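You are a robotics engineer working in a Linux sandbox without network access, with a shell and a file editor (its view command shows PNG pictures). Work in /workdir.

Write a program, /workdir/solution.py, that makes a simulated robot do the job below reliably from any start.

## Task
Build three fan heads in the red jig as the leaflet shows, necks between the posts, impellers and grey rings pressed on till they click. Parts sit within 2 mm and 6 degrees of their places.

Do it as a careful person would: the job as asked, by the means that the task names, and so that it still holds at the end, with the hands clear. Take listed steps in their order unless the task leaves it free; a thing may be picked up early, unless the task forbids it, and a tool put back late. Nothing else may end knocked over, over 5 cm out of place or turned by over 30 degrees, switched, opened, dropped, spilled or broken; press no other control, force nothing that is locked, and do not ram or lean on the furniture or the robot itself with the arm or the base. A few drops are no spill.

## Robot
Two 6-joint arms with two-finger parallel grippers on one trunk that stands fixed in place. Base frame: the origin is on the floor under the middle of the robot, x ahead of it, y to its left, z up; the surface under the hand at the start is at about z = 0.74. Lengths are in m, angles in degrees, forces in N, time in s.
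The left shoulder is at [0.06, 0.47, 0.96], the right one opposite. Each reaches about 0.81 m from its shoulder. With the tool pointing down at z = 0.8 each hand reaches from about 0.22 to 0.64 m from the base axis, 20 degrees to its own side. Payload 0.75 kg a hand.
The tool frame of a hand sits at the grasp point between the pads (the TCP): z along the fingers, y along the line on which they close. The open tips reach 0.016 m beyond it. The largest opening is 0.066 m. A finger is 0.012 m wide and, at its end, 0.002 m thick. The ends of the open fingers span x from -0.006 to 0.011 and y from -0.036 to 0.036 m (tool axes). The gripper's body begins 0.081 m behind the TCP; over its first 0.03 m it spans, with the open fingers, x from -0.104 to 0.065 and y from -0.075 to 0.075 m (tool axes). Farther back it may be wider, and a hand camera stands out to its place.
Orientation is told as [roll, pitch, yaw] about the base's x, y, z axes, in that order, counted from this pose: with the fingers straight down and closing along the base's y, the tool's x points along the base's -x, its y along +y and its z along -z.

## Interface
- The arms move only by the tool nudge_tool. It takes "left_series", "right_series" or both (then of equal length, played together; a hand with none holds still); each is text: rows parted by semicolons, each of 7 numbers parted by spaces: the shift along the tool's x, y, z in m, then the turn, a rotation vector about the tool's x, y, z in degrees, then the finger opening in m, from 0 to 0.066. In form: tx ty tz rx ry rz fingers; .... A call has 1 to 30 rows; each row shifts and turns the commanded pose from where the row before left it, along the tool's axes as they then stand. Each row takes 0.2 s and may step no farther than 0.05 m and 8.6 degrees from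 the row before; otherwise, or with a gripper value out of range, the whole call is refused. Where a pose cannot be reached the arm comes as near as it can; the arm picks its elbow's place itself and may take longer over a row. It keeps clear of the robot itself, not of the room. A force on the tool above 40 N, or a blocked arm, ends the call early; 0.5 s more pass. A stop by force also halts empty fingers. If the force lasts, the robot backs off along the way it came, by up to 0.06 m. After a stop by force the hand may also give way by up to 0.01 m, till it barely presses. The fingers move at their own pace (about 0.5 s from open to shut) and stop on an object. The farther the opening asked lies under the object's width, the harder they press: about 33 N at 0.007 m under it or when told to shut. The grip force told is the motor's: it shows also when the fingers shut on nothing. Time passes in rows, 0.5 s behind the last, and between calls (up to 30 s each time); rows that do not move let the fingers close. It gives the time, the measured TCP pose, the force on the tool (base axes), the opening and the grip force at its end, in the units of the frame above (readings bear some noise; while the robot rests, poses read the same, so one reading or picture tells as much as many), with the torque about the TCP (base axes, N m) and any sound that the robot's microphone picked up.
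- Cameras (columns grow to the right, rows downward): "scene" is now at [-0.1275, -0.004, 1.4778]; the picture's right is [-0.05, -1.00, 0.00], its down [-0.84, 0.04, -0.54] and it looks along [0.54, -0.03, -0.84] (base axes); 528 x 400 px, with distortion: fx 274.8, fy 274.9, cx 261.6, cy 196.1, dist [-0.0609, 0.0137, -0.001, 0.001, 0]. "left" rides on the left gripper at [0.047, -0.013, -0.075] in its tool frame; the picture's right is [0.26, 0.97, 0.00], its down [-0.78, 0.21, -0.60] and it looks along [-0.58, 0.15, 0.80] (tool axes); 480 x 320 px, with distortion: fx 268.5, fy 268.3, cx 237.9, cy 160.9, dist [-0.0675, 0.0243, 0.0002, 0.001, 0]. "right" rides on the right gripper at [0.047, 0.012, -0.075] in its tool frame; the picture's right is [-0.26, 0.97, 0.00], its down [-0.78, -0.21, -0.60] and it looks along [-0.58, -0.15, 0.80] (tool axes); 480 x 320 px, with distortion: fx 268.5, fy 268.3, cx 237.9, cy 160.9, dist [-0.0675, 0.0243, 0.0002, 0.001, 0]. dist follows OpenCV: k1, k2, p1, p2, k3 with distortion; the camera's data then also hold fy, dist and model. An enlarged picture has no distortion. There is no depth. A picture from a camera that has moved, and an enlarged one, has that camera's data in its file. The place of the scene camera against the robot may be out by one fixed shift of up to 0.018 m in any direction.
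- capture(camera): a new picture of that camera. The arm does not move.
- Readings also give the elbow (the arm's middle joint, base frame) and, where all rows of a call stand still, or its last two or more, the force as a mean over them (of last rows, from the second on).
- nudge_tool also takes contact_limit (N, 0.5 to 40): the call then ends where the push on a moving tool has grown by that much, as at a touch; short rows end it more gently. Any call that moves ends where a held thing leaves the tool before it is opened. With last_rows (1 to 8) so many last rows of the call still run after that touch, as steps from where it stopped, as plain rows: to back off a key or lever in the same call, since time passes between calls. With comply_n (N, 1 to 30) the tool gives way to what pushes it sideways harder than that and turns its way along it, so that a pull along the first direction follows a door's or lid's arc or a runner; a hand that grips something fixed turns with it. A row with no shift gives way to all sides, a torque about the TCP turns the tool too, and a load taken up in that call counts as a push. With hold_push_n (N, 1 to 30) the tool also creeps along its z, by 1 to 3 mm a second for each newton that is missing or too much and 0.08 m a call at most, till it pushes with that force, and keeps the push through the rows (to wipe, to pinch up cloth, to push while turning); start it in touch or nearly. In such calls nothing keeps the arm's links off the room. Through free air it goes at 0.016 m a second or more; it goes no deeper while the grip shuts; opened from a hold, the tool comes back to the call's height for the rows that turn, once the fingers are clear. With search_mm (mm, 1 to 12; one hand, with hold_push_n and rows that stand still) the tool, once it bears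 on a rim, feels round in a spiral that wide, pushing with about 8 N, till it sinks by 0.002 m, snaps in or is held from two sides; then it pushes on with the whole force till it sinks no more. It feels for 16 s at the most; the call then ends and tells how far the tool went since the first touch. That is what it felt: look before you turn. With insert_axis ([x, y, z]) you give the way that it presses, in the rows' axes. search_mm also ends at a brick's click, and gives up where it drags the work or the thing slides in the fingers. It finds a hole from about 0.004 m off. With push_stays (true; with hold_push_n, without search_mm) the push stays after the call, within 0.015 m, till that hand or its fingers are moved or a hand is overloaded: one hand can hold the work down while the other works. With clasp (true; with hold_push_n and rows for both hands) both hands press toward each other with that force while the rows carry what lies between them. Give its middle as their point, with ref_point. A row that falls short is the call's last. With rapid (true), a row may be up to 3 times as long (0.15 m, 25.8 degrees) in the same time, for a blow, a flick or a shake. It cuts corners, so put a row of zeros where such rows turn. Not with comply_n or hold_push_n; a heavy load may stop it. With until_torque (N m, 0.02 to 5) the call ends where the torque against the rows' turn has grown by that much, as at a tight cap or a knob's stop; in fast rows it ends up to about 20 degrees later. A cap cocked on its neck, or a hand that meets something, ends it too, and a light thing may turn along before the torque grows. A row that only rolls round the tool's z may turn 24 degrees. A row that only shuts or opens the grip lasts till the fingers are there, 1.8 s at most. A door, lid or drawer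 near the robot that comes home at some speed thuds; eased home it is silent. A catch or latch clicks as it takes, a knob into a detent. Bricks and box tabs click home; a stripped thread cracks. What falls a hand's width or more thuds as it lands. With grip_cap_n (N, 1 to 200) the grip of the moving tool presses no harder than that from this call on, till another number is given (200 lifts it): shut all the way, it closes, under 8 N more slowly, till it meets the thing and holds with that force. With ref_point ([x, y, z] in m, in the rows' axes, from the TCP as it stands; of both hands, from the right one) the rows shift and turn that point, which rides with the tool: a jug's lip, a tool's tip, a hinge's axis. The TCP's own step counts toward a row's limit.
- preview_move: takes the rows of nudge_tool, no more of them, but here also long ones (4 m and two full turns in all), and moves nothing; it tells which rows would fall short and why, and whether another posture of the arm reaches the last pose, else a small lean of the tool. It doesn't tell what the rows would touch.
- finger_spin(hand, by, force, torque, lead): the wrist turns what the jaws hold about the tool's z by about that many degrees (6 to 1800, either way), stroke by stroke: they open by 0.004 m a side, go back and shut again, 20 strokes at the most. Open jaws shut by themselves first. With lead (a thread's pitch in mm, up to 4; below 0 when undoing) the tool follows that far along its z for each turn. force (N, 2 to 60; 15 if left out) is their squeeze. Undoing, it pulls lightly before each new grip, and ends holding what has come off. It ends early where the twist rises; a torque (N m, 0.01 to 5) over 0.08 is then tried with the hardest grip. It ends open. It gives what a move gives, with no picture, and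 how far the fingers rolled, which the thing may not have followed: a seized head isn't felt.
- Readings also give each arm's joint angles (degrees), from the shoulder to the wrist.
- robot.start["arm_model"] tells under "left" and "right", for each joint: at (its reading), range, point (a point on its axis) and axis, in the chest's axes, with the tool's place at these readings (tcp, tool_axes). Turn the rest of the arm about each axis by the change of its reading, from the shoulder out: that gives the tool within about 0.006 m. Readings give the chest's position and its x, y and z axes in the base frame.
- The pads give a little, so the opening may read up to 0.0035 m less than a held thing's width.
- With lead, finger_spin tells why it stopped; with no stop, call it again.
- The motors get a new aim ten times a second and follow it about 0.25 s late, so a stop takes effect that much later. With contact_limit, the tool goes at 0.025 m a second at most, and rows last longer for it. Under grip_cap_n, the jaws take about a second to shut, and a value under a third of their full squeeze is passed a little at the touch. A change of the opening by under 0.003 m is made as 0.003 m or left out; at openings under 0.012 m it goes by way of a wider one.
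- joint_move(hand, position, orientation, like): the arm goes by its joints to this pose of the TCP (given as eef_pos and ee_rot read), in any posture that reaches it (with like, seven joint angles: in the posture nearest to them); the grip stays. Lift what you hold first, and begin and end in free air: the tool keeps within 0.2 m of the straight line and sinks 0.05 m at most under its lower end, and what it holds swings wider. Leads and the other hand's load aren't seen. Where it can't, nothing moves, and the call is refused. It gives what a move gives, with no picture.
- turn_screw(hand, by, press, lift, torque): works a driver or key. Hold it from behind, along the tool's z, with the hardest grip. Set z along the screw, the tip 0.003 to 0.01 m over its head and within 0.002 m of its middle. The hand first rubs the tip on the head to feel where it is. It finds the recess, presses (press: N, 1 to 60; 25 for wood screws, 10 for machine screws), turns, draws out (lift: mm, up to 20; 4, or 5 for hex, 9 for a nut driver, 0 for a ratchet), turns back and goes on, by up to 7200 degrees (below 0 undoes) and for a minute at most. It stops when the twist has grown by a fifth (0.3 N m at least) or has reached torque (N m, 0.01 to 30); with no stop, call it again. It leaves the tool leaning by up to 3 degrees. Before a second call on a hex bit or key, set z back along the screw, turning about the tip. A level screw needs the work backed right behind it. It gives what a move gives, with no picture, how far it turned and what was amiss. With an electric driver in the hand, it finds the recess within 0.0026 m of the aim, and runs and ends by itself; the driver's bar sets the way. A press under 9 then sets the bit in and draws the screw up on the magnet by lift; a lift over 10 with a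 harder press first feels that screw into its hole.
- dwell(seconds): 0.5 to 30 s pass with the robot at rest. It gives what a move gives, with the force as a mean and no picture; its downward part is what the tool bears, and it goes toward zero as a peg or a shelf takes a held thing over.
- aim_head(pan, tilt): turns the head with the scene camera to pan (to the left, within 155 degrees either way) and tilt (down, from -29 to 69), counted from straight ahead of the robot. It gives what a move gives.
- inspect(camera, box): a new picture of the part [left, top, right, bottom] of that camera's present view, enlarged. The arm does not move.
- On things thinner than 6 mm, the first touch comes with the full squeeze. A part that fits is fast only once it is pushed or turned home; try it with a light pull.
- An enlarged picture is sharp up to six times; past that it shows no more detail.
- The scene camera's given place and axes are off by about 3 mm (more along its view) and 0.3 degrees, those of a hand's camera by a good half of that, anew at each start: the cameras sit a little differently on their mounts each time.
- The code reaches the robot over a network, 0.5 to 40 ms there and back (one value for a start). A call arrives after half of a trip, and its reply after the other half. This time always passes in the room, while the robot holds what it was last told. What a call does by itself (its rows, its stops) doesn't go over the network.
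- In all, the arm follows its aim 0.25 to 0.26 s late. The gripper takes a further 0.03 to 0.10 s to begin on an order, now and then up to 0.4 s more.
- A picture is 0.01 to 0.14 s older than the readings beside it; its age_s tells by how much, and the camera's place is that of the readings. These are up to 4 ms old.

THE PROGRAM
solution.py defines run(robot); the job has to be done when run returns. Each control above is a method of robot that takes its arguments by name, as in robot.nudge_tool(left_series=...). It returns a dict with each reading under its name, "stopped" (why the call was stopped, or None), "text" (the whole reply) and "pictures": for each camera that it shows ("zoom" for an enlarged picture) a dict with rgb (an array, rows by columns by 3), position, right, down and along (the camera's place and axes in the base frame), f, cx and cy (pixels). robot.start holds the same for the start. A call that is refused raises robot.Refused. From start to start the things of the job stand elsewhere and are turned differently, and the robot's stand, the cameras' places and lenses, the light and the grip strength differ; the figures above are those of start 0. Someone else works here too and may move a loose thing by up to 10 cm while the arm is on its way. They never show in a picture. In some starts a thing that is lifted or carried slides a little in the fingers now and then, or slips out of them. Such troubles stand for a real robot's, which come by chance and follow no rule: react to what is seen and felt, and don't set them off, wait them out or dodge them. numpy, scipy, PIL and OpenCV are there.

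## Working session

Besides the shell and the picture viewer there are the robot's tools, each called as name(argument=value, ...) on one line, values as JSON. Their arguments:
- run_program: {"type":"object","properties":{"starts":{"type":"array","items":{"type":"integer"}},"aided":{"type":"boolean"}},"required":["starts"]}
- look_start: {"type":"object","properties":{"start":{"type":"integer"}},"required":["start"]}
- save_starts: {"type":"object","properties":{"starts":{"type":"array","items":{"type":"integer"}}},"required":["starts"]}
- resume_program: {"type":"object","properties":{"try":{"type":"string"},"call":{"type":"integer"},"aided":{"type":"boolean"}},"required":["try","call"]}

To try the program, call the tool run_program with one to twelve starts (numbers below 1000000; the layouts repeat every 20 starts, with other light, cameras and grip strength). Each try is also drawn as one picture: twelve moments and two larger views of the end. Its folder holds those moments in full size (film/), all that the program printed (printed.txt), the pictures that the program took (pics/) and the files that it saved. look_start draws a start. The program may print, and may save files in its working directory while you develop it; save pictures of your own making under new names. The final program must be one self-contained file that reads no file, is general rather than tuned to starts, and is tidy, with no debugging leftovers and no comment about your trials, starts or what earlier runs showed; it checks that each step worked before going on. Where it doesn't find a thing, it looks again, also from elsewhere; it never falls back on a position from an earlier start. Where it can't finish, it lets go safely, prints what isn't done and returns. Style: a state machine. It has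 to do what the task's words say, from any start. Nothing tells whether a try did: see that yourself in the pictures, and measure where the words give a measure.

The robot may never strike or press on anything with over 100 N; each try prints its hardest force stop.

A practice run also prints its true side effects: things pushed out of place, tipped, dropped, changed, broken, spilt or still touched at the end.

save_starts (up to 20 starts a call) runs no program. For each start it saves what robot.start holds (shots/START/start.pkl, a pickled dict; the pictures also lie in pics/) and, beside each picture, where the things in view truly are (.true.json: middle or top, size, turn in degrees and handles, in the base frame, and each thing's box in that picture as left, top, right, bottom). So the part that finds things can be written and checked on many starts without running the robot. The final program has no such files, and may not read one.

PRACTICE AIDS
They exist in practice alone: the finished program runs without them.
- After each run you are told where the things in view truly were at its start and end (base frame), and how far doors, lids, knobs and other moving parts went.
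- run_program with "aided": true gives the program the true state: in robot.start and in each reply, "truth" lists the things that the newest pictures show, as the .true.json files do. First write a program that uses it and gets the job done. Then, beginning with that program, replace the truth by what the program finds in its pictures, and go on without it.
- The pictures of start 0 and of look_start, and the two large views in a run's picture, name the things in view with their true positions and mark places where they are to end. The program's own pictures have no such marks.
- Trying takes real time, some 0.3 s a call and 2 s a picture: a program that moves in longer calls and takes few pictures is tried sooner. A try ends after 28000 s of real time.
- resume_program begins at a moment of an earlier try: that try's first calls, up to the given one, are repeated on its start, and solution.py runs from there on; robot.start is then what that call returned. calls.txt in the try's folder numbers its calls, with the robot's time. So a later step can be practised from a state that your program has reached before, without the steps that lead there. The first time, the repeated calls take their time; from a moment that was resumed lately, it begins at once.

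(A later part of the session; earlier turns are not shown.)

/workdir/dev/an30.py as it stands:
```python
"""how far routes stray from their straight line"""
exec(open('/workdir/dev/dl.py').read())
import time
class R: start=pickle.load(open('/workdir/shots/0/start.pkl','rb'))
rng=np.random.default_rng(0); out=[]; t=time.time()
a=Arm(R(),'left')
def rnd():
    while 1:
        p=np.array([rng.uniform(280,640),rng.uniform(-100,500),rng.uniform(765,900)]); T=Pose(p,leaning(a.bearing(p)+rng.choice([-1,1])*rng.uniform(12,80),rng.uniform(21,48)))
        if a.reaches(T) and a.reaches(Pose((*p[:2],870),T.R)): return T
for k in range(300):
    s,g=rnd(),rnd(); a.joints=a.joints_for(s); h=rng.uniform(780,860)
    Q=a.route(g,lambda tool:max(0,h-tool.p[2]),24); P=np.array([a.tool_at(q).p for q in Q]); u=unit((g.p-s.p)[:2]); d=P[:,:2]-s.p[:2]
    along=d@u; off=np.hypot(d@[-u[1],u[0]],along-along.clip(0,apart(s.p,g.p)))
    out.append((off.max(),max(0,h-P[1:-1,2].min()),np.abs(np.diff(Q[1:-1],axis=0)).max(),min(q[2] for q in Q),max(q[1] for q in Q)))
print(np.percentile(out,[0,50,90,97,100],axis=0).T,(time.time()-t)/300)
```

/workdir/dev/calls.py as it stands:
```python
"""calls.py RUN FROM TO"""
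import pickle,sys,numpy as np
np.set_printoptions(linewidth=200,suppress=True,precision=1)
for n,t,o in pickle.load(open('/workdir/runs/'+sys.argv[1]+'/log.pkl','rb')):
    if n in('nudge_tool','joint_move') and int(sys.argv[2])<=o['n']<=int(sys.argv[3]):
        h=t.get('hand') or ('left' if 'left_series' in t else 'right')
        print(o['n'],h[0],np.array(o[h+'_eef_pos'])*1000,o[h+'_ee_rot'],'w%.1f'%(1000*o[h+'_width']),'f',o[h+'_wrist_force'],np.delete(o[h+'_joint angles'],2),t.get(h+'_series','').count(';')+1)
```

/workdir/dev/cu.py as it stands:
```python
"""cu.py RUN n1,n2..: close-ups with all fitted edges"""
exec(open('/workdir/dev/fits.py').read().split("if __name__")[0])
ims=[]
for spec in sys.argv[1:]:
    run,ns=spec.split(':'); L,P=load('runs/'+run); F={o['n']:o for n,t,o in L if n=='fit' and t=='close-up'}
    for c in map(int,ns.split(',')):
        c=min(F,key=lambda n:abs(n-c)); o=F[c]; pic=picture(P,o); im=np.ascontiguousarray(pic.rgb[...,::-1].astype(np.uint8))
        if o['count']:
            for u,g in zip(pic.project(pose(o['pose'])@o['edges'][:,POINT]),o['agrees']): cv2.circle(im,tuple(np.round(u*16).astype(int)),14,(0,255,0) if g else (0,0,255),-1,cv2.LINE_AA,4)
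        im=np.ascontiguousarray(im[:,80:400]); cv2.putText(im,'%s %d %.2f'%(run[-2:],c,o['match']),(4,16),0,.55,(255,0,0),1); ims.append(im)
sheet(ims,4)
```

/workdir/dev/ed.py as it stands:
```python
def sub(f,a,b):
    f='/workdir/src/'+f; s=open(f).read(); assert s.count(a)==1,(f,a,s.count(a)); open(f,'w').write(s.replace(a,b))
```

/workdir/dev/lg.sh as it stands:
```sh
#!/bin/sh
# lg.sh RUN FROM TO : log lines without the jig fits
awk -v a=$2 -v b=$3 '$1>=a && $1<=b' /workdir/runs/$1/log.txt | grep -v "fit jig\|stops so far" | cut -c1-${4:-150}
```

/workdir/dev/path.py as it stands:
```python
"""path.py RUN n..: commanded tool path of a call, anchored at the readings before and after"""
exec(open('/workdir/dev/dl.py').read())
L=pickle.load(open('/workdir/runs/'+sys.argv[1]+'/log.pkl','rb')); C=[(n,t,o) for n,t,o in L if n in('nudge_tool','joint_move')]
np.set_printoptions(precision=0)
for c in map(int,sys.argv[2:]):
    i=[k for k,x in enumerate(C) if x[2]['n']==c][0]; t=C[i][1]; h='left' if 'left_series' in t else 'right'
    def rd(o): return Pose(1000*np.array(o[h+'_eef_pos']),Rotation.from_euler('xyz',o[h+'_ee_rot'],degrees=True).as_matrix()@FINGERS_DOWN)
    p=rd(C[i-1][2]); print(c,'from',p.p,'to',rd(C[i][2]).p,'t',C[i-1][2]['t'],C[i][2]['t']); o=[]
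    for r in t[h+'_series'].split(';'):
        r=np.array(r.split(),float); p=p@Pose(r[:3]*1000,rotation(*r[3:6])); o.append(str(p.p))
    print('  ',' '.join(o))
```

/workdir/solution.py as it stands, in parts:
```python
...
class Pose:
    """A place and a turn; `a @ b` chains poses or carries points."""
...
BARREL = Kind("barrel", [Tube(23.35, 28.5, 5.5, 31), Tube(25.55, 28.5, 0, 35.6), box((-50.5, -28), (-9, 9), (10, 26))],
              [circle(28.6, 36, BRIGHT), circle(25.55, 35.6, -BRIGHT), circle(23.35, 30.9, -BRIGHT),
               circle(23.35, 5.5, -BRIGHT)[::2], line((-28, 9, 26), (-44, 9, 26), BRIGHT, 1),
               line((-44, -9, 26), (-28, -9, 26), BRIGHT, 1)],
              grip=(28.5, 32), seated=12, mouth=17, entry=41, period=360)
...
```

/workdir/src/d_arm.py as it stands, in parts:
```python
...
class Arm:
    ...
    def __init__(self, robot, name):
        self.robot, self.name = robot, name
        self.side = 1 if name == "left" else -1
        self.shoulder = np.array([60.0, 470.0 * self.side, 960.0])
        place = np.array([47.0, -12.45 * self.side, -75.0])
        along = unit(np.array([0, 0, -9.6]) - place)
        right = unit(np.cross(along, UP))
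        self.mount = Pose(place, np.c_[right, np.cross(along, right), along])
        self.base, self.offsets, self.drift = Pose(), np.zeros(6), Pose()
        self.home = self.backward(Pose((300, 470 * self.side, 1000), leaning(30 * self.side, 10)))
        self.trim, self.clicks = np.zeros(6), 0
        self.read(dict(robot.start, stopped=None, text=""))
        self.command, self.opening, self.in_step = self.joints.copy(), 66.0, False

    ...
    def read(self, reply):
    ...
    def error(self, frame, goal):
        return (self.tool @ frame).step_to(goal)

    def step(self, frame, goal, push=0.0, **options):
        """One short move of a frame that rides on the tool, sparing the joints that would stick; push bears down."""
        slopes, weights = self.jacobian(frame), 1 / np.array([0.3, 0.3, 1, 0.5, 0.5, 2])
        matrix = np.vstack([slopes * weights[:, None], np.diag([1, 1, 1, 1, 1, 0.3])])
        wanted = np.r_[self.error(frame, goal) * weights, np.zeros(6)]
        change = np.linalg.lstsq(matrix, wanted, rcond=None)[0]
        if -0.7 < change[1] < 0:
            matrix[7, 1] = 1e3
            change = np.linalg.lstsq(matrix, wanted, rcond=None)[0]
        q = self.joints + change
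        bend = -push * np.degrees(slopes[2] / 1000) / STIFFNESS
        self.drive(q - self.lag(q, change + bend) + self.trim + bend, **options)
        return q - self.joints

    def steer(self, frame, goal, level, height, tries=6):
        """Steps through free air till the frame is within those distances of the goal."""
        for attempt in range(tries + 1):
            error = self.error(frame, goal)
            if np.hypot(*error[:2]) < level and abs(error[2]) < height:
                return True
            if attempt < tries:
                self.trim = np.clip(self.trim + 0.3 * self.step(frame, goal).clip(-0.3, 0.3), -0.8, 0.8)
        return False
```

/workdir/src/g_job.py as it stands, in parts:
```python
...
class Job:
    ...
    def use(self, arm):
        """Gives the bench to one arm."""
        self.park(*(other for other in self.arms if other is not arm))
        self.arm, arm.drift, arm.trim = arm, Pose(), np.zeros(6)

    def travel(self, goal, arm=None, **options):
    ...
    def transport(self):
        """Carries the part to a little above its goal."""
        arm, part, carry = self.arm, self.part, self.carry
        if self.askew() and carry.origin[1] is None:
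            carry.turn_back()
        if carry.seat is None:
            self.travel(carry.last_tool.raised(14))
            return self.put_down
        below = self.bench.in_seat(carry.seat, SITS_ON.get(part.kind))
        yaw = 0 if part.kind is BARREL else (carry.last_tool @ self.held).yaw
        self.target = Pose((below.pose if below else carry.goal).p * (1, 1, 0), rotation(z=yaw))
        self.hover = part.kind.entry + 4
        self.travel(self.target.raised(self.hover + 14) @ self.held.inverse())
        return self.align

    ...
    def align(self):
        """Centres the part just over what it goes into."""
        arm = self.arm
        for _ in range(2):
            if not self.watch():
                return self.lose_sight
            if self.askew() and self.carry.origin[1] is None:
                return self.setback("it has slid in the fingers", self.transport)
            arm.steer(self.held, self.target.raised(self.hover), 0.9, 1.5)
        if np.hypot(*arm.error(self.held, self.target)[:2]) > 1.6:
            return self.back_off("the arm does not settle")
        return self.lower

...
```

```bash
cd /workdir && export OMP_NUM_THREADS=1; sh dev/lg.sh 027_start56 505 549 | grep -v " fit " | cut -c1-140; python3 dev/calls.py 027_start56 536 580; python3 dev/fits.py runs/027_start56 546,552,560,569,574,580 3 1.1 best
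```

```text
 505   712 GRASP
 512   720 LIFT w 55.4 e [-0.5  1.  -0.7  0.1  0.   0. ]
 514   720     watch True slide [ 0.4  0.  -0.1  0.7  0.6  0. ]
 514   720 TRANSPORT
 515   725 PUT_DOWN
 516   725     watch True slide [-0.1  0.1 -0.   0.2  0.3 -0.1]
 518   726     push 2.5 f [-1.5  4.9  6.5]
 522   740 APPROACH right barrel [-259.9   85.4   -9.7] seat 1 t30 h16/16 c2
 524   745 GRASP
 530   751 LIFT w 55.4 e [ 0.6 -0.8 -0.9  0.5 -0.5  0.4]
 532   752     watch True slide [-0.9  0.5  0.8  0.3 -0.6  0. ]
 532   752 TRANSPORT
 533   756 ALIGN
 534   756     watch True slide [ 0.1  0.1 -0.   0.3 -0.3 -0. ] at [ 1.2  3.  48.1  0.4 -0.2  0.1] f [-1.  -0.9  0.5]
 541   761     watch True slide [ 0.1  0.  -0.   0.  -0.1  0. ] at [ 1.2  0.8 38.3 -0.7  1.2 -4.6] f [-4.6 -5.7 -0.4]
 546   765 LOWER [ -0.5  -0.2 -28.    0.8  -1.1   5.3]
 547   766     push 2 f [3.1 2.3 4.3]
 548   766     watch True slide [ 0.   0.2 -0.   0.4 -0.1  0.1] at [-0.2  0.9 25.1 -0.4  1.2 -5.1] f [3.1 2.3 4.3]
 549   767     push 2 f [2.4 3.2 3.4]
536 r [590.5 -62.4 847.4] [-3.8, 26.5, -171.1] w55.4 f [-17.1, -16.5, -0.1] [  40.6   59.    38.3  -12.    58.4 -145.2] 1
537 r [588.7 -63.  838.3] [-3.3, 25.7, -171.1] w55.4 f [-7.5, -7.7, 1.4] [  40.7   59.9   38.   -12.1   58.7 -144.9] 1
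538 r [591.7 -62.3 849.5] [-3.6, 26.1, -172.3] w55.4 f [-14.5, -13.4, 0.3] [  40.7   60.    35.7  -12.4   60.6 -144.1] 1
539 r [590.5 -63.8 840. ] [-3.4, 25.5, -172.9] w55.4 f [-6.7, -6.6, 2.0] [  40.7   60.8   35.7  -12.5   60.6 -143.2] 1
540 r [591.  -63.2 845.7] [-3.3, 25.6, -173.6] w55.4 f [-4.6, -5.7, -0.4] [  40.8   61.1   34.2  -12.9   62.  -142.6] 1
542 r [592.  -62.8 843.5] [-3.4, 26.0, -173.8] w55.4 f [11.2, 9.4, 0.9] [  40.9   61.1   34.8  -13.2   61.1 -142.2] 1
543 r [589.7 -63.5 842.4] [-3.2, 25.5, -174.2] w55.4 f [-5.0, -5.1, -0.2] [  41.    61.1   34.7  -13.3   61.8 -141.6] 1
544 r [590.7 -63.5 843.3] [-3.1, 25.9, -174.1] w55.4 f [3.5, 1.9, 1.2] [  41.    61.1   34.7  -13.6   61.5 -141.6] 1
545 r [591.3 -63.9 841.7] [-3.0, 26.0, -174.2] w55.4 f [11.1, 9.4, 0.4] [  41.    61.1   35.1  -13.9   61.1 -141.3] 1
546 r [590.1 -63.8 840.4] [-3.2, 25.7, -174.3] w55.4 f [6.1, 5.0, 0.2] [  41.    61.1   35.3  -13.6   61.1 -141.2] 1
547 r [589.  -63.3 832.4] [-3.2, 25.5, -174.1] w55.4 f [3.1, 2.3, 4.3] [  41.    61.4   36.   -13.5   60.2 -141.2] 2
549 r [588.7 -63.9 823.6] [-2.8, 25.5, -173.4] w55.4 f [2.4, 3.2, 3.4] [  41.    61.7   37.1  -13.7   58.9 -141.5] 2
551 r [588.8 -64.5 814.7] [-2.4, 25.7, -172.7] w55.4 f [5.5, 4.1, 3.4] [  41.    62.2   38.   -14.2   57.5 -141.6] 2
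553 r [590.8 -65.  811.8] [-2.5, 26.2, -172.6] w55.4 f [6.3, 5.9, 6.0] [  40.9   62.3   38.5  -14.4   56.4 -141.6] 2
555 r [592.  -65.1 810.8] [-2.7, 26.7, -173.3] w55.4 f [0.0, -2.9, 6.8] [  40.9   62.3   38.7  -15.    55.9 -140.6] 2
557 r [592.6 -64.6 810.1] [-2.5, 27.6, -174.3] w55.4 f [3.3, 2.0, 8.3] [  41.2   62.3   39.1  -16.5   55.2 -138.4] 2
559 r [593.5 -65.2 808.6] [-1.8, 29.1, -175.5] w55.1 f [12.6, 8.6, 11.4] [  41.8   62.3   39.9  -19.4   54.4 -135.1] 2
561 r [592.9 -64.8 813.7] [-1.5, 28.8, -175.2] w55.1 f [-1.4, -1.2, -6.1] [  41.8   62.2   39.   -19.    55.6 -135.9] 3
563 r [591.7 -61.  816.1] [-2.1, 30.8, -177.6] w55.1 f [17.1, 15.4, -3.0] [  42.7   61.5   40.6  -22.    54.2 -131.1] 1
564 r [591.1 -63.8 815.5] [-1.3, 31.5, -179.0] w55.1 f [10.2, 8.9, -0.2] [  43.1   61.5   41.1  -24.2   54.6 -128.1] 1
565 r [588.6 -63.3 813.8] [-1.3, 31.7, 179.9] w55.1 f [-7.1, -7.6, 0.3] [  43.5   61.5   41.5  -25.1   54.8 -126.2] 1
566 r [590.7 -62.9 815. ] [-1.7, 32.3, 179.2] w55.1 f [9.0, 7.6, -0.2] [  43.5   61.5   41.5  -25.7   54.4 -125.3] 1
567 r [590.2 -63.3 815.1] [-1.4, 32.4, 179.1] w55.1 f [2.4, 1.5, -0.3] [  43.7   61.5   41.5  -26.2   54.6 -124.8] 1
568 r [590.5 -62.4 815.7] [-1.6, 32.9, 178.7] w55.1 f [4.2, 2.6, -0.5] [  43.8   61.5   41.6  -26.7   54.3 -124. ] 1
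570 r [590.4 -62.  815.5] [-1.5, 33.5, 178.5] w55.1 f [5.7, 4.7, 0.0] [  44.    61.4   41.9  -27.6   54.1 -123.1] 1
571 r [588.6 -62.6 813.1] [-1.1, 33.4, 178.5] w55.1 f [7.3, 5.7, -1.1] [  44.1   61.4   42.3  -27.9   54.1 -122.6] 1
572 r [588.8 -63.4 813.2] [-1.3, 33.4, 177.9] w55.1 f [4.1, 3.3, -0.5] [  44.1   61.4   42.3  -28.1   54.3 -122.1] 1
573 r [591.7 -63.8 807.7] [-1.6, 34.4, 178.6] w55.1 f [11.6, 11.6, 3.7] [  43.9   61.4   43.9  -29.2   51.7 -121.5] 2
575 r [594.5 -64.3 805.6] [-2.8, 38.7, 174.8] w55.1 f [8.6, 6.9, 5.4] [  44.9   61.2   46.5  -36.3   49.1 -112.4] 2
577 r [593.6 -66.8 804.9] [-3.0, 41.9, 171.6] w55.1 f [5.6, 2.4, 3.9] [  45.8   61.2   48.1  -42.4   49.2 -104.6] 2
579 r [593.4 -67.8 803.6] [-4.1, 44.6, 168.9] w55.1 f [3.6, -0.9, 8.5] [ 46.6  61.2  49.7 -47.5  48.8 -98.1] 2
```

View /tmp/a.png

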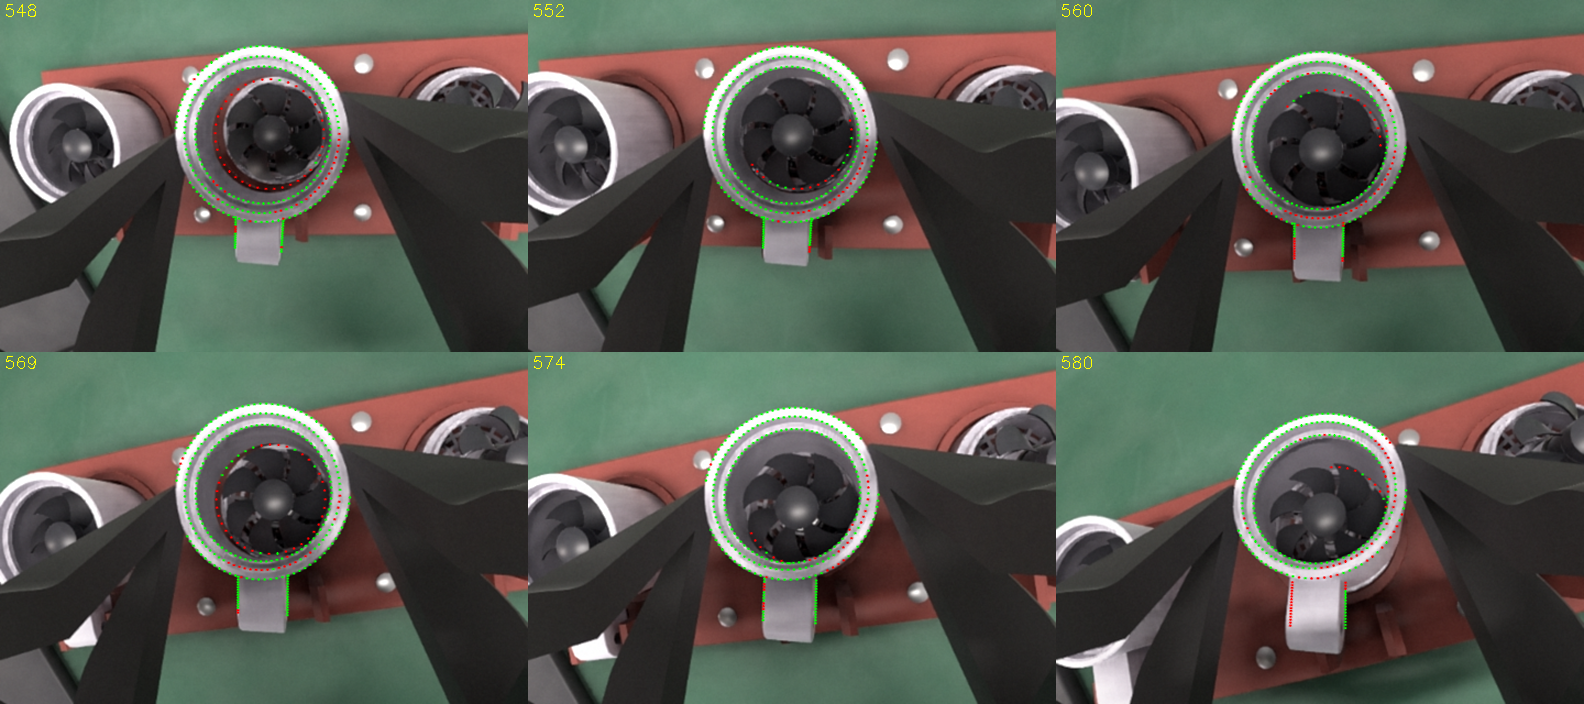

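```bash
cd /workdir && export OMP_NUM_THREADS=1 && python3 - <<'EOF'
exec(open('/workdir/dev/ed.py').read())
sub('d_arm.py','''        self.trim, self.clicks = np.zeros(6), 0
''','''        self.trim, self.clicks, self.yaw_slack = np.zeros(6), 0, 2.0
''')
sub('d_arm.py','''1 / np.array([0.3, 0.3, 1, 0.5, 0.5, 2])''','''1 / np.array([0.3, 0.3, 1, 0.5, 0.5, self.yaw_slack])''')
sub('d_arm.py','''and abs(error[2]) < height:''','''and abs(error[2]) < height and abs(error[5]) < 3.5 * self.yaw_slack:''')
sub('g_job.py','''        self.arm, arm.drift, arm.trim = arm, Pose(), np.zeros(6)
''','''        self.arm, arm.drift, arm.trim, arm.yaw_slack = arm, Pose(), np.zeros(6), 2.0
''')
sub('g_job.py','''        yaw = 0 if part.kind is BARREL else (carry.last_tool @ self.held).yaw
''','''        yaw, arm.yaw_slack = (0, 0.5) if part.kind is BARREL else ((carry.last_tool @ self.held).yaw, 2.0)
''')
sub('g_job.py','''        if np.hypot(*arm.error(self.held, self.target)[:2]) > 1.6:
''','''        error = arm.error(self.held, self.target)
        if np.hypot(*error[:2]) > 1.6 or abs(error[5]) > 5 * arm.yaw_slack:
''')
EOF
for r in runs/02[47]_start*; do awk '/APPROACH/{k=$5} /LOWER/{ if (k=="barrel") print $0}' $r/log.txt | sed 's/.*\[//; s/\]//' | awk '{printf "%s ", $6}'; done; echo; cp -r src /tmp/src_028; sh dev/mk.sh dev/x5.py && python3 -c "exec(open('/workdir/solution.py').read())"
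```

```text
0.3 -0.4 -0. -0.3 0. -1.8 -1. -0.2 -0.9 2. -0.1 0.5 1.8 -0.9 5.3 10.6 -0.5 0.2 -0.6 -0.3 0.4 -0.5 -0.3 1.4 -0. 0.1 -0.2 
```

run_program(starts=[76,60,52,59,94])

```text
start 76: the program ran to its end; ended at 1277 s after 880 calls; force stops 0; side effects: none; picture: runs/028_start76/film.png
truly, at the start (base frame, m): rear grille middle [0.57, 0.173, 0.752], turned -57.0 degrees; small motor middle [0.467, -0.349, 0.758], turned 39.0 degrees; head barrel middle [0.488, 0.14, 0.762], turned -73.0 degrees; circuit board carrier middle [0.621, -0.334, 0.752], turned 173.0 degrees; rear grille middle [0.536, 0.26, 0.752], turned -34.0 degrees; small motor middle [0.475, -0.438, 0.758], turned 48.0 degrees; head barrel middle [0.453, 0.222, 0.762], turned -68.0 degrees; circuit board carrier middle [0.629, -0.423, 0.752], turned -8.0 degrees; rear grille middle [0.5, 0.34, 0.752], turned 134.0 degrees; small motor middle [0.484, -0.53, 0.758], turned -59.0 degrees; head barrel middle [0.417, 0.302, 0.762], turned -62.0 degrees; circuit board carrier middle [0.635, -0.511, 0.752], turned -61.0 degrees; black impeller middle [0.535, -0.345, 0.752], turned 100.0 degrees; grey front ring middle [0.648, 0.211, 0.75], turned -97.0 degrees; black impeller middle [0.548, -0.433, 0.752], turned 169.0 degrees; grey front ring middle [0.613, 0.29, 0.75], turned -72.0 degrees
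truly, at the end (base frame, m): head barrel middle [0.582, 0.035, 0.78], turned -90.0 degrees; circuit board carrier middle [0.593, 0.035, 0.801], turned -134.0 degrees; head barrel middle [0.583, -0.06, 0.78], turned -91.0 degrees; circuit board carrier middle [0.594, -0.059, 0.801], turned 18.0 degrees; head barrel middle [0.582, -0.155, 0.78], turned -90.0 degrees; circuit board carrier middle [0.593, -0.154, 0.801], turned -12.0 degrees; grey front ring middle [0.593, 0.035, 0.804], turned -106.0 degrees; grey front ring middle [0.594, -0.06, 0.804], turned -144.0 degrees; grey front ring middle [0.593, -0.155, 0.804], turned 131.0 degrees; motor tray middle [0.555, -0.431, 0.745], turned -84.0 degrees; cable box middle [0.447, 0.723, 0.75], turned -82.0 degrees; housing tray middle [0.527, 0.254, 0.745], turned -67.0 degrees; spare cell box middle [0.539, 0.718, 0.752], turned -96.0 degrees
impeller, head 1: [331] it is not where it was
All three fan heads are built.
real 1118 cpu 135 calls 880

start 60: the program ran to its end; ended at 3296 s after 1745 calls; force stops 0; side effects: none; picture: runs/028_start60/film.png
truly, at the start (base frame, m): rear grille middle [0.57, 0.167, 0.752], turned -80.0 degrees; small motor middle [0.528, -0.301, 0.758], turned 22.0 degrees; head barrel middle [0.481, 0.169, 0.762], turned -97.0 degrees; circuit board carrier middle [0.679, -0.333, 0.752], turned 156.0 degrees; rear grille middle [0.572, 0.261, 0.752], turned -57.0 degrees; small motor middle [0.508, -0.388, 0.758], turned 31.0 degrees; head barrel middle [0.481, 0.259, 0.762], turned -91.0 degrees; circuit board carrier middle [0.66, -0.42, 0.752], turned -26.0 degrees; rear grille middle [0.571, 0.349, 0.752], turned 111.0 degrees; small motor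 middle [0.489, -0.479, 0.758], turned -77.0 degrees; head barrel middle [0.48, 0.347, 0.762], turned -85.0 degrees; circuit board carrier middle [0.64, -0.506, 0.752], turned -79.0 degrees; black impeller middle [0.594, -0.317, 0.752], turned 83.0 degrees; grey front ring middle [0.656, 0.172, 0.75], turned -120.0 degrees; black impeller middle [0.58, -0.405, 0.752], turned 151.0 degrees; grey front ring middle [0.655, 0.258, 0.75], turned -95.0 degrees
truly, at the end (base frame, m): rear grille middle [0.593, 0.035, 0.758], turned -87.0 degrees; small motor middle [0.593, 0.035, 0.767], turned 73.0 degrees; head barrel middle [0.481, 0.169, 0.762], turned -97.0 degrees; circuit board carrier middle [0.681, -0.335, 0.752], turned 156.0 degrees; rear grille middle [0.592, -0.06, 0.758], turned -127.0 degrees; head barrel middle [0.481, 0.259, 0.762], turned -91.0 degrees; circuit board carrier middle [0.662, -0.423, 0.752], turned -26.0 degrees; rear grille middle [0.593, -0.155, 0.758], turned 26.0 degrees; head barrel middle [0.48, 0.347, 0.762], turned -85.0 degrees; circuit board carrier middle [0.654, -0.529, 0.752], turned -74.0 degrees; black impeller middle [0.602, -0.536, 0.752], turned 101.0 degrees; grey front ring middle [0.656, 0.172, 0.75], turned -120.0 degrees; black impeller middle [0.564, -0.436, 0.752], turned 123.0 degrees; grey front ring middle [0.655, 0.258, 0.75], turned -95.0 degrees; black impeller middle [0.559, -0.493, 0.752], turned 144.0 degrees; grey front ring middle [0.657, 0.348, 0.75], turned 164.0 degrees
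round it
impeller, head 1: [608] the fingers do not get round it
impeller, head 1: [620] it is not where it was
impeller, head 1: [659] the fingers do not get round it
impeller, head 1: [667] it is not where it should be
impeller, head 1: [706] the fingers do not get round it
impeller, head 1: [728] the fingers do not get round it
impeller, head 1: [749] the fingers do not get round it
impeller, head 1: [774] the fingers do not get round it
impeller, head 1: [799] the fingers do not get round it
impeller, head 1: [829] the fingers do not get round it
impeller, head 2: [841] it is not where it was
impeller, head 2: [884] the fingers do not get round it
impeller, head 2: [896] it is not where it was
impeller, head 2: [942] the fingers do not get round it
impeller, head 2: [954] it is not where it was
impeller, head 2: [979] it is not where it was
impeller, head 2: [1004] it is not where it was
impeller, head 2: [1029] it is not where it was
impeller, head 2: [1054] it is not where it was
impeller, head 2: [1079] it is not where it was
impeller, head 2: [1104] it is not where it was
impeller, head 2: [1153] the fingers do not get round it
impeller, head 2: [1165] it is not where it was
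impeller, head 2: [1190] it is not where it was
impeller, head 2: [1215] it is not where it was
impeller, head 2: [1240] it is not where it was
impeller, head 3: [1253] it is not where it was
impeller, head 3: [1312] the fingers do not get round it
impeller, head 3: [1348] the fingers do not get round it
impeller, head 3: [1384] the fingers do not get round it
impeller, head 3: [1396] it is not where it was
impeller, head 3: [1440] the fingers do not get round it
impeller, head 3: [1476] the fingers do not get round it
impeller, head 3: [1488] it is not where it was
impeller, head 3: [1513] it is not where it was
impeller, head 3: [1538] it is not where it was
impeller, head 3: [1563] it is not where it was
impeller, head 3: [1588] it is not where it was
impeller, head 3: [1613] it is not where it was
impeller, head 3: [1662] the fingers do not get round it
impeller, head 3: [1698] the fingers do not get round it
impeller, head 3: [1734] the fingers do not get round it
Not done: impeller of head 1, impeller of head 2, impeller of head 3, barrel of head 1, barrel of head 2, barrel of head 3, circuit board carrier of head 1, circuit board carrier of head 2, circuit board carrier of head 3, grey ring of head 1, grey ring of head 2, grey ring of head 3
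real 3077 cpu 643 calls 1745

start 52: the program ran to its end; ended at 970 s after 738 calls; force stops 0; side effects: none; picture: runs/028_start52/film.png
truly, at the start (base frame, m): rear grille middle [0.573, 0.27, 0.752], turned -77.0 degrees; small motor middle [0.399, -0.282, 0.758], turned 41.0 degrees; head barrel middle [0.484, 0.268, 0.762], turned -93.0 degrees; circuit board carrier middle [0.553, -0.262, 0.752], turned 175.0 degrees; rear grille middle [0.57, 0.365, 0.752], turned -54.0 degrees; small motor middle [0.41, -0.371, 0.758], turned 50.0 degrees; head barrel middle [0.48, 0.357, 0.762], turned -88.0 degrees; circuit board carrier middle [0.564, -0.351, 0.752], turned -6.0 degrees; rear grille middle [0.564, 0.452, 0.752], turned 114.0 degrees; small motor middle [0.422, -0.462, 0.758], turned -57.0 degrees; head barrel middle [0.473, 0.445, 0.762], turned -82.0 degrees; circuit board carrier middle [0.573, -0.439, 0.752], turned -60.0 degrees; black impeller middle [0.467, -0.276, 0.752], turned 102.0 degrees; grey front ring middle [0.659, 0.28, 0.75], turned -117.0 degrees; black impeller middle [0.482, -0.363, 0.752], turned 170.0 degrees; grey front ring middle [0.653, 0.366, 0.75], turned -92.0 degrees
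truly, at the end (base frame, m): head barrel middle [0.533, 0.085, 0.78], turned -90.0 degrees; circuit board carrier middle [0.544, 0.086, 0.801], turned -136.0 degrees; head barrel middle [0.533, -0.01, 0.78], turned -90.0 degrees; circuit board carrier middle [0.544, -0.011, 0.801], turned 14.0 degrees; rear grille middle [0.544, -0.105, 0.758], turned 3.0 degrees; small motor middle [0.543, -0.105, 0.767], turned -41.0 degrees; head barrel middle [0.533, -0.104, 0.78], turned -90.0 degrees; circuit board carrier middle [0.544, -0.105, 0.801], turned -15.0 degrees; grey front ring middle [0.544, 0.085, 0.804], turned -137.0 degrees; grey front ring middle [0.544, -0.01, 0.804], turned -125.0 degrees; grey front ring middle [0.544, -0.104, 0.804], turned 108.0 degrees; motor tray middle [0.489, -0.361, 0.745], turned -82.0 degrees; housing tray middle [0.56, 0.362, 0.745], turned -87.0 degrees; cable box middle [0.398, 0.772, 0.75], turned -82.0 degrees
All three fan heads are built.
real 910 cpu 103 calls 738

start 59: the program ran to its end; ended at 1286 s after 967 calls; force stops 0; side effects: none; picture: runs/028_start59/film.png
truly, at the start (base frame, m): rear grille middle [0.579, 0.246, 0.752], turned -97.0 degrees; small motor middle [0.549, -0.285, 0.758], turned 37.0 degrees; head barrel middle [0.495, 0.274, 0.762], turned -114.0 degrees; circuit board carrier middle [0.704, -0.277, 0.752], turned 171.0 degrees; rear grille middle [0.609, 0.335, 0.752], turned -75.0 degrees; small motor middle [0.553, -0.374, 0.758], turned 46.0 degrees; head barrel middle [0.522, 0.36, 0.762], turned -109.0 degrees; circuit board carrier middle [0.708, -0.366, 0.752], turned -11.0 degrees; rear grille middle [0.634, 0.419, 0.752], turned 94.0 degrees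; small motor middle [0.558, -0.466, 0.758], turned -62.0 degrees; head barrel middle [0.547, 0.444, 0.762], turned -103.0 degrees; circuit board carrier middle [0.711, -0.454, 0.752], turned -64.0 degrees; black impeller middle [0.617, -0.284, 0.752], turned 98.0 degrees; grey front ring middle [0.663, 0.224, 0.75], turned -137.0 degrees; black impeller middle [0.626, -0.372, 0.752], turned 166.0 degrees; grey front ring middle [0.688, 0.307, 0.75], turned -113.0 degrees
truly, at the end (base frame, m): head barrel middle [0.581, 0.085, 0.78], turned -90.0 degrees; circuit board carrier middle [0.591, 0.085, 0.801], turned -113.0 degrees; head barrel middle [0.582, -0.009, 0.78], turned -88.0 degrees; circuit board carrier middle [0.593, -0.009, 0.801], turned 13.0 degrees; head barrel middle [0.583, -0.105, 0.78], turned -90.0 degrees; circuit board carrier middle [0.594, -0.105, 0.801], turned -31.0 degrees; grey front ring middle [0.592, 0.085, 0.804], turned -151.0 degrees; grey front ring middle [0.593, -0.009, 0.804], turned -141.0 degrees; grey front ring middle [0.594, -0.105, 0.804], turned 52.0 degrees; housing tray middle [0.599, 0.335, 0.745], turned -107.0 degrees; motor tray middle [0.633, -0.371, 0.745], turned -87.0 degrees
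rear grille, head 3: [156] it is not seen in the fingers
barrel, head 3: [567] a move was cut short: stopped in row 2 (right hand): the held thing left the tool; the commanded pose is now the measured one
barrel, head 3: [604] it slipped out of the fingers
barrel, head 3: [605] a move was cut short: stopped in row 1 (right hand): the held thing left the tool; the commanded pose is now the measured one
barrel, head 3: [645] a move was cut short: stopped in row 9 (right hand): the held thing left the tool; the commanded pose is now the measured one
barrel, head 3: [686] a move was cut short: stopped in row 8 (right hand): the held thing left the tool; the commanded pose is now the measured one
All three fan heads are built.
real 1201 cpu 181 calls 967

start 94: the program ran to its end; ended at 950 s after 778 calls; force stops 0; side effects: none; picture: runs/028_start94/film.png
truly, at the start (base frame, m): rear grille middle [0.471, 0.204, 0.752], turned -82.0 degrees; small motor middle [0.424, -0.348, 0.758], turned 50.0 degrees; head barrel middle [0.383, 0.211, 0.762], turned -99.0 degrees; circuit board carrier middle [0.573, -0.303, 0.752], turned -176.0 degrees; rear grille middle [0.478, 0.298, 0.752], turned -60.0 degrees; small motor middle [0.449, -0.434, 0.758], turned 60.0 degrees; head barrel middle [0.387, 0.3, 0.762], turned -94.0 degrees; circuit board carrier middle [0.598, -0.389, 0.752], turned 3.0 degrees; rear grille middle [0.481, 0.386, 0.752], turned 108.0 degrees; small motor middle [0.475, -0.522, 0.758], turned -48.0 degrees; head barrel middle [0.389, 0.388, 0.762], turned -88.0 degrees; circuit board carrier middle [0.621, -0.474, 0.752], turned -50.0 degrees; black impeller middle [0.49, -0.331, 0.752], turned 111.0 degrees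; grey front ring middle [0.558, 0.205, 0.75], turned -123.0 degrees; black impeller middle [0.52, -0.414, 0.752], turned 180.0 degrees; grey front ring middle [0.561, 0.292, 0.75], turned -98.0 degrees
truly, at the end (base frame, m): head barrel middle [0.483, 0.036, 0.78], turned -90.0 degrees; circuit board carrier middle [0.494, 0.036, 0.801], turned -152.0 degrees; head barrel middle [0.482, -0.061, 0.78], turned -91.0 degrees; circuit board carrier middle [0.492, -0.061, 0.801], turned 31.0 degrees; rear grille middle [0.494, -0.155, 0.758], turned 3.0 degrees; small motor middle [0.493, -0.155, 0.767], turned -30.0 degrees; head barrel middle [0.483, -0.155, 0.78], turned -90.0 degrees; circuit board carrier middle [0.494, -0.155, 0.801], turned -10.0 degrees; grey front ring middle [0.494, 0.036, 0.804], turned -147.0 degrees; grey front ring middle [0.493, -0.061, 0.804], turned -132.0 degrees; grey front ring middle [0.494, -0.155, 0.804], turned 99.0 degrees; motor tray middle [0.526, -0.411, 0.745], turned -73.0 degrees; housing tray middle [0.468, 0.296, 0.745], turned -92.0 degrees; cable box middle [0.348, 0.722, 0.75], turned -82.0 degrees; spare cell box middle [0.439, 0.718, 0.752], turned -96.0 degrees; wrist strap box middle [0.53, 0.719, 0.749], turned -88.0 degrees
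motor, head 3: [281] the fingers missed it
grey ring, head 2: [699] the arm does not settle
All three fan heads are built.
real 906 cpu 104 calls 778
```

```bash
cd /workdir && export OMP_NUM_THREADS=1 && head -12 runs/028_start60/printed.txt | cut -c1-120; n=$(grep -m1 "APPROACH.*impeller" runs/028_start60/log.txt | awk '{print $1}'); sh dev/lg.sh 028_start60 $n $((n+75)) | grep -v "fit impeller 0.*/.*\]$" | cut -c1-150; sh dev/lg.sh 028_start60 $n $((n+12)) | cut -c1-150;  python3 dev/calls.py 028_start60 $n $((n+28))
```

```text
rear grille, head 2: [114] it sticks
rear grille, head 3: [173] it sticks
rear grille, head 3: [189] it sticks
rear grille, head 3: [203] it sticks
rear grille, head 3: [220] it sticks; it is put back
impeller, head 1: [400] the fingers do not get round it
impeller, head 1: [430] the fingers do not get round it
impeller, head 1: [455] the fingers do not get round it
impeller, head 1: [480] the fingers do not get round it
impeller, head 1: [512] the fingers do not get round it
impeller, head 1: [535] the fingers do not get round it
impeller, head 1: [556] the fingers do not get round it
 380   451       fit boss 0.96/76 [-0.2 -0.1  0.2  0.   0.  -0. ]
 380   451       fit close-up 0.84/116 [-0.  0.  0.  0. -0. -0.]
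 380   451       fit close-up 0.84/116 [-0.  0.  0.  0. -0. -0.]
 380   451    SEATED motor 2 True [0.  0.1 0. ]
 380   451 APPROACH right impeller [  -0.4 -257.1   -5.7] seat None t30 h4/44 c7
 382   456 GRASP
 400   469 ### SETBACK the fingers do not get round it
 400   469 GAUGE
 408   494     triangulate 3 [  -0.7 -268.5   -6.1] tilt 0 proof 0.71
 408   494    POSE gauge impeller [  -0.7 -268.5   -6.1] tilt 0 yaw 19 True None False
 408   494 SEARCH
 408   494 APPROACH right impeller [  -0.7 -268.5   -6.1] seat None t30 h4/44 c7
 412   514 GRASP
 430   527 ### SETBACK the fingers do not get round it
 430   527 GAUGE
 438   553     triangulate 3 [  -2.  -283.    -6.5] tilt 0 proof 0.71
 438   553    POSE gauge impeller [  -2.  -283.    -6.5] tilt 0 yaw 19 True None False
 438   553 SEARCH
 438   553 APPROACH right impeller [  -2.  -283.    -6.5] seat None t30 h0/44 c7
 442   573 GRASP
 455   583 ### SETBACK the fingers do not get round it
 455   583 GAUGE
 380   451       fit boss 0.96/76 [-0.2 -0.1  0.2  0.   0.  -0. ]
 380   451       fit close-up 0.84/116 [-0.  0.  0.  0. -0. -0.]
 380   451       fit close-up 0.84/116 [-0.  0.  0.  0. -0. -0.]
 380   451    SEATED motor 2 True [0.  0.1 0. ]
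 380   451 APPROACH right impeller [  -0.4 -257.1   -5.7] seat None t30 h4/44 c7
 382   456       fit impeller 0.86/209 [ 0.8 -0.8  0.7  0.3 -0.   0.1]
 382   456 GRASP
 384   457       fit impeller 0.82/171 [-0.2 -0.1 -0.4  0.1  0.   0. ]
381 r [ 586.7 -319.6  808.4] [2.4, 28.9, -173.0] w65.6 f [1.2, 0.3, 4.2] [  18.9   35.    93.9  -19.9   24.4 -151.3] 10
383 r [ 587.6 -321.3  775.3] [2.0, 28.9, -173.4] w25.6 f [-3.0, 0.0, 2.7] [  18.5   39.1   94.   -22.7   20.2 -148.1] 2
385 r [ 587.9 -320.3  767.9] [1.7, 28.7, -173.1] w25.6 f [-9.1, -2.9, 4.2] [  18.5   40.2   93.7  -22.2   19.5 -148.8] 1
386 r [ 589.3 -319.9  767.5] [2.1, 29.1, -172.0] w25.6 f [-2.1, -1.3, 4.9] [  18.4   40.3   93.7  -22.5   18.9 -149.4] 1
387 r [ 589.4 -319.8  767.4] [1.8, 29.2, -172.3] w25.7 f [3.0, 1.1, 5.1] [  18.4   40.3   93.8  -22.5   18.7 -149.2] 1
388 r [ 589.4 -319.9  767.4] [1.9, 29.2, -172.2] w25.7 f [0.4, -0.3, 4.1] [  18.4   40.3   93.8  -22.5   18.7 -149.4] 1
389 r [ 589.4 -319.9  767.4] [1.9, 29.2, -172.2] w25.6 f [0.7, 0.1, 5.6] [  18.4   40.3   93.8  -22.4   18.7 -149.4] 1
390 r [ 589.4 -320.   767.5] [2.0, 29.3, -172.4] w25.4 f [3.1, 1.3, 5.5] [  18.5   40.3   93.8  -23.2   18.7 -148.4] 1
391 r [ 589.4 -320.1  767.4] [2.0, 29.3, -172.5] w25.4 f [-2.5, -1.5, 10.3] [  18.5   40.3   93.8  -23.4   18.7 -148.2] 1
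392 r [ 589.5 -320.   767.4] [2.0, 29.4, -172.6] w25.4 f [0.0, -0.4, 8.8] [  18.5   40.3   93.8  -23.7   18.7 -147.8] 1
393 r [ 589.5 -320.   767.4] [1.9, 29.4, -172.8] w25.6 f [-4.2, -1.9, 9.6] [  18.5   40.3   93.8  -23.6   18.7 -147.7] 1
394 r [ 589.5 -320.   767.4] [1.9, 29.3, -172.8] w25.6 f [-4.0, -1.5, 11.0] [  18.5   40.3   93.8  -23.5   18.8 -147.7] 1
395 r [ 589.5 -320.   767.3] [1.9, 29.3, -172.8] w25.6 f [-4.8, -2.4, 11.8] [  18.5   40.4   93.8  -23.5   18.8 -147.7] 1
396 r [ 589.5 -320.1  767.3] [2.0, 29.4, -172.7] w25.6 f [-2.7, 0.4, 10.7] [  18.5   40.4   93.8  -23.7   18.7 -147.7] 1
397 r [ 589.5 -320.   767.3] [2.0, 29.3, -172.5] w25.6 f [0.8, -0.1, 11.5] [  18.5   40.4   93.7  -23.5   18.8 -148. ] 1
398 r [ 589.5 -320.   767.3] [1.8, 29.3, -172.8] w25.7 f [-0.8, 0.1, 13.2] [  18.5   40.4   93.7  -23.2   18.8 -148. ] 1
399 r [ 589.5 -320.   767.3] [1.8, 29.3, -172.8] w25.7 f [-2.3, -1.9, 13.5] [  18.5   40.4   93.7  -23.2   18.8 -148.1] 1
400 r [ 589.5 -320.   767.3] [1.9, 29.3, -172.7] w25.7 f [0.9, -0.1, 13.7] [  18.5   40.4   93.7  -23.3   18.8 -148.1] 1
401 r [ 602.2 -318.7  860.7] [-26.9, -14.0, 80.6] w65.8 f [-6.7, -1.6, 1.6] [ 15.4  30.9  89.9   0.7  29.2 -62.4] 30
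402 r [ 615.2 -316.7  862.1] [32.0, -6.3, -51.2] w65.8 f [-10.7, -2.3, 1.9] [12.4 32.7 87.3 17.9 29.7 48.5] 30
403 r [ 625.4 -315.5  829.1] [0.9, 35.1, -141.8] w65.8 f [2.5, 0.5, 3.2] [ 10.3  38.   85.8  32.9  27.9 126.9] 25
405 r [ 578.5 -286.7  830. ] [1.0, 35.2, -137.2] w65.8 f [-0.1, 0.2, 2.5] [ 14.   32.4  96.4  39.9  24.2 118.6] 7
407 r [ 580.7 -341.7  830.9] [0.9, 35.2, -143.3] w65.8 f [2.3, 1.0, 3.7] [  8.3  30.3 100.2  42.2  22.8 116.3] 7
```

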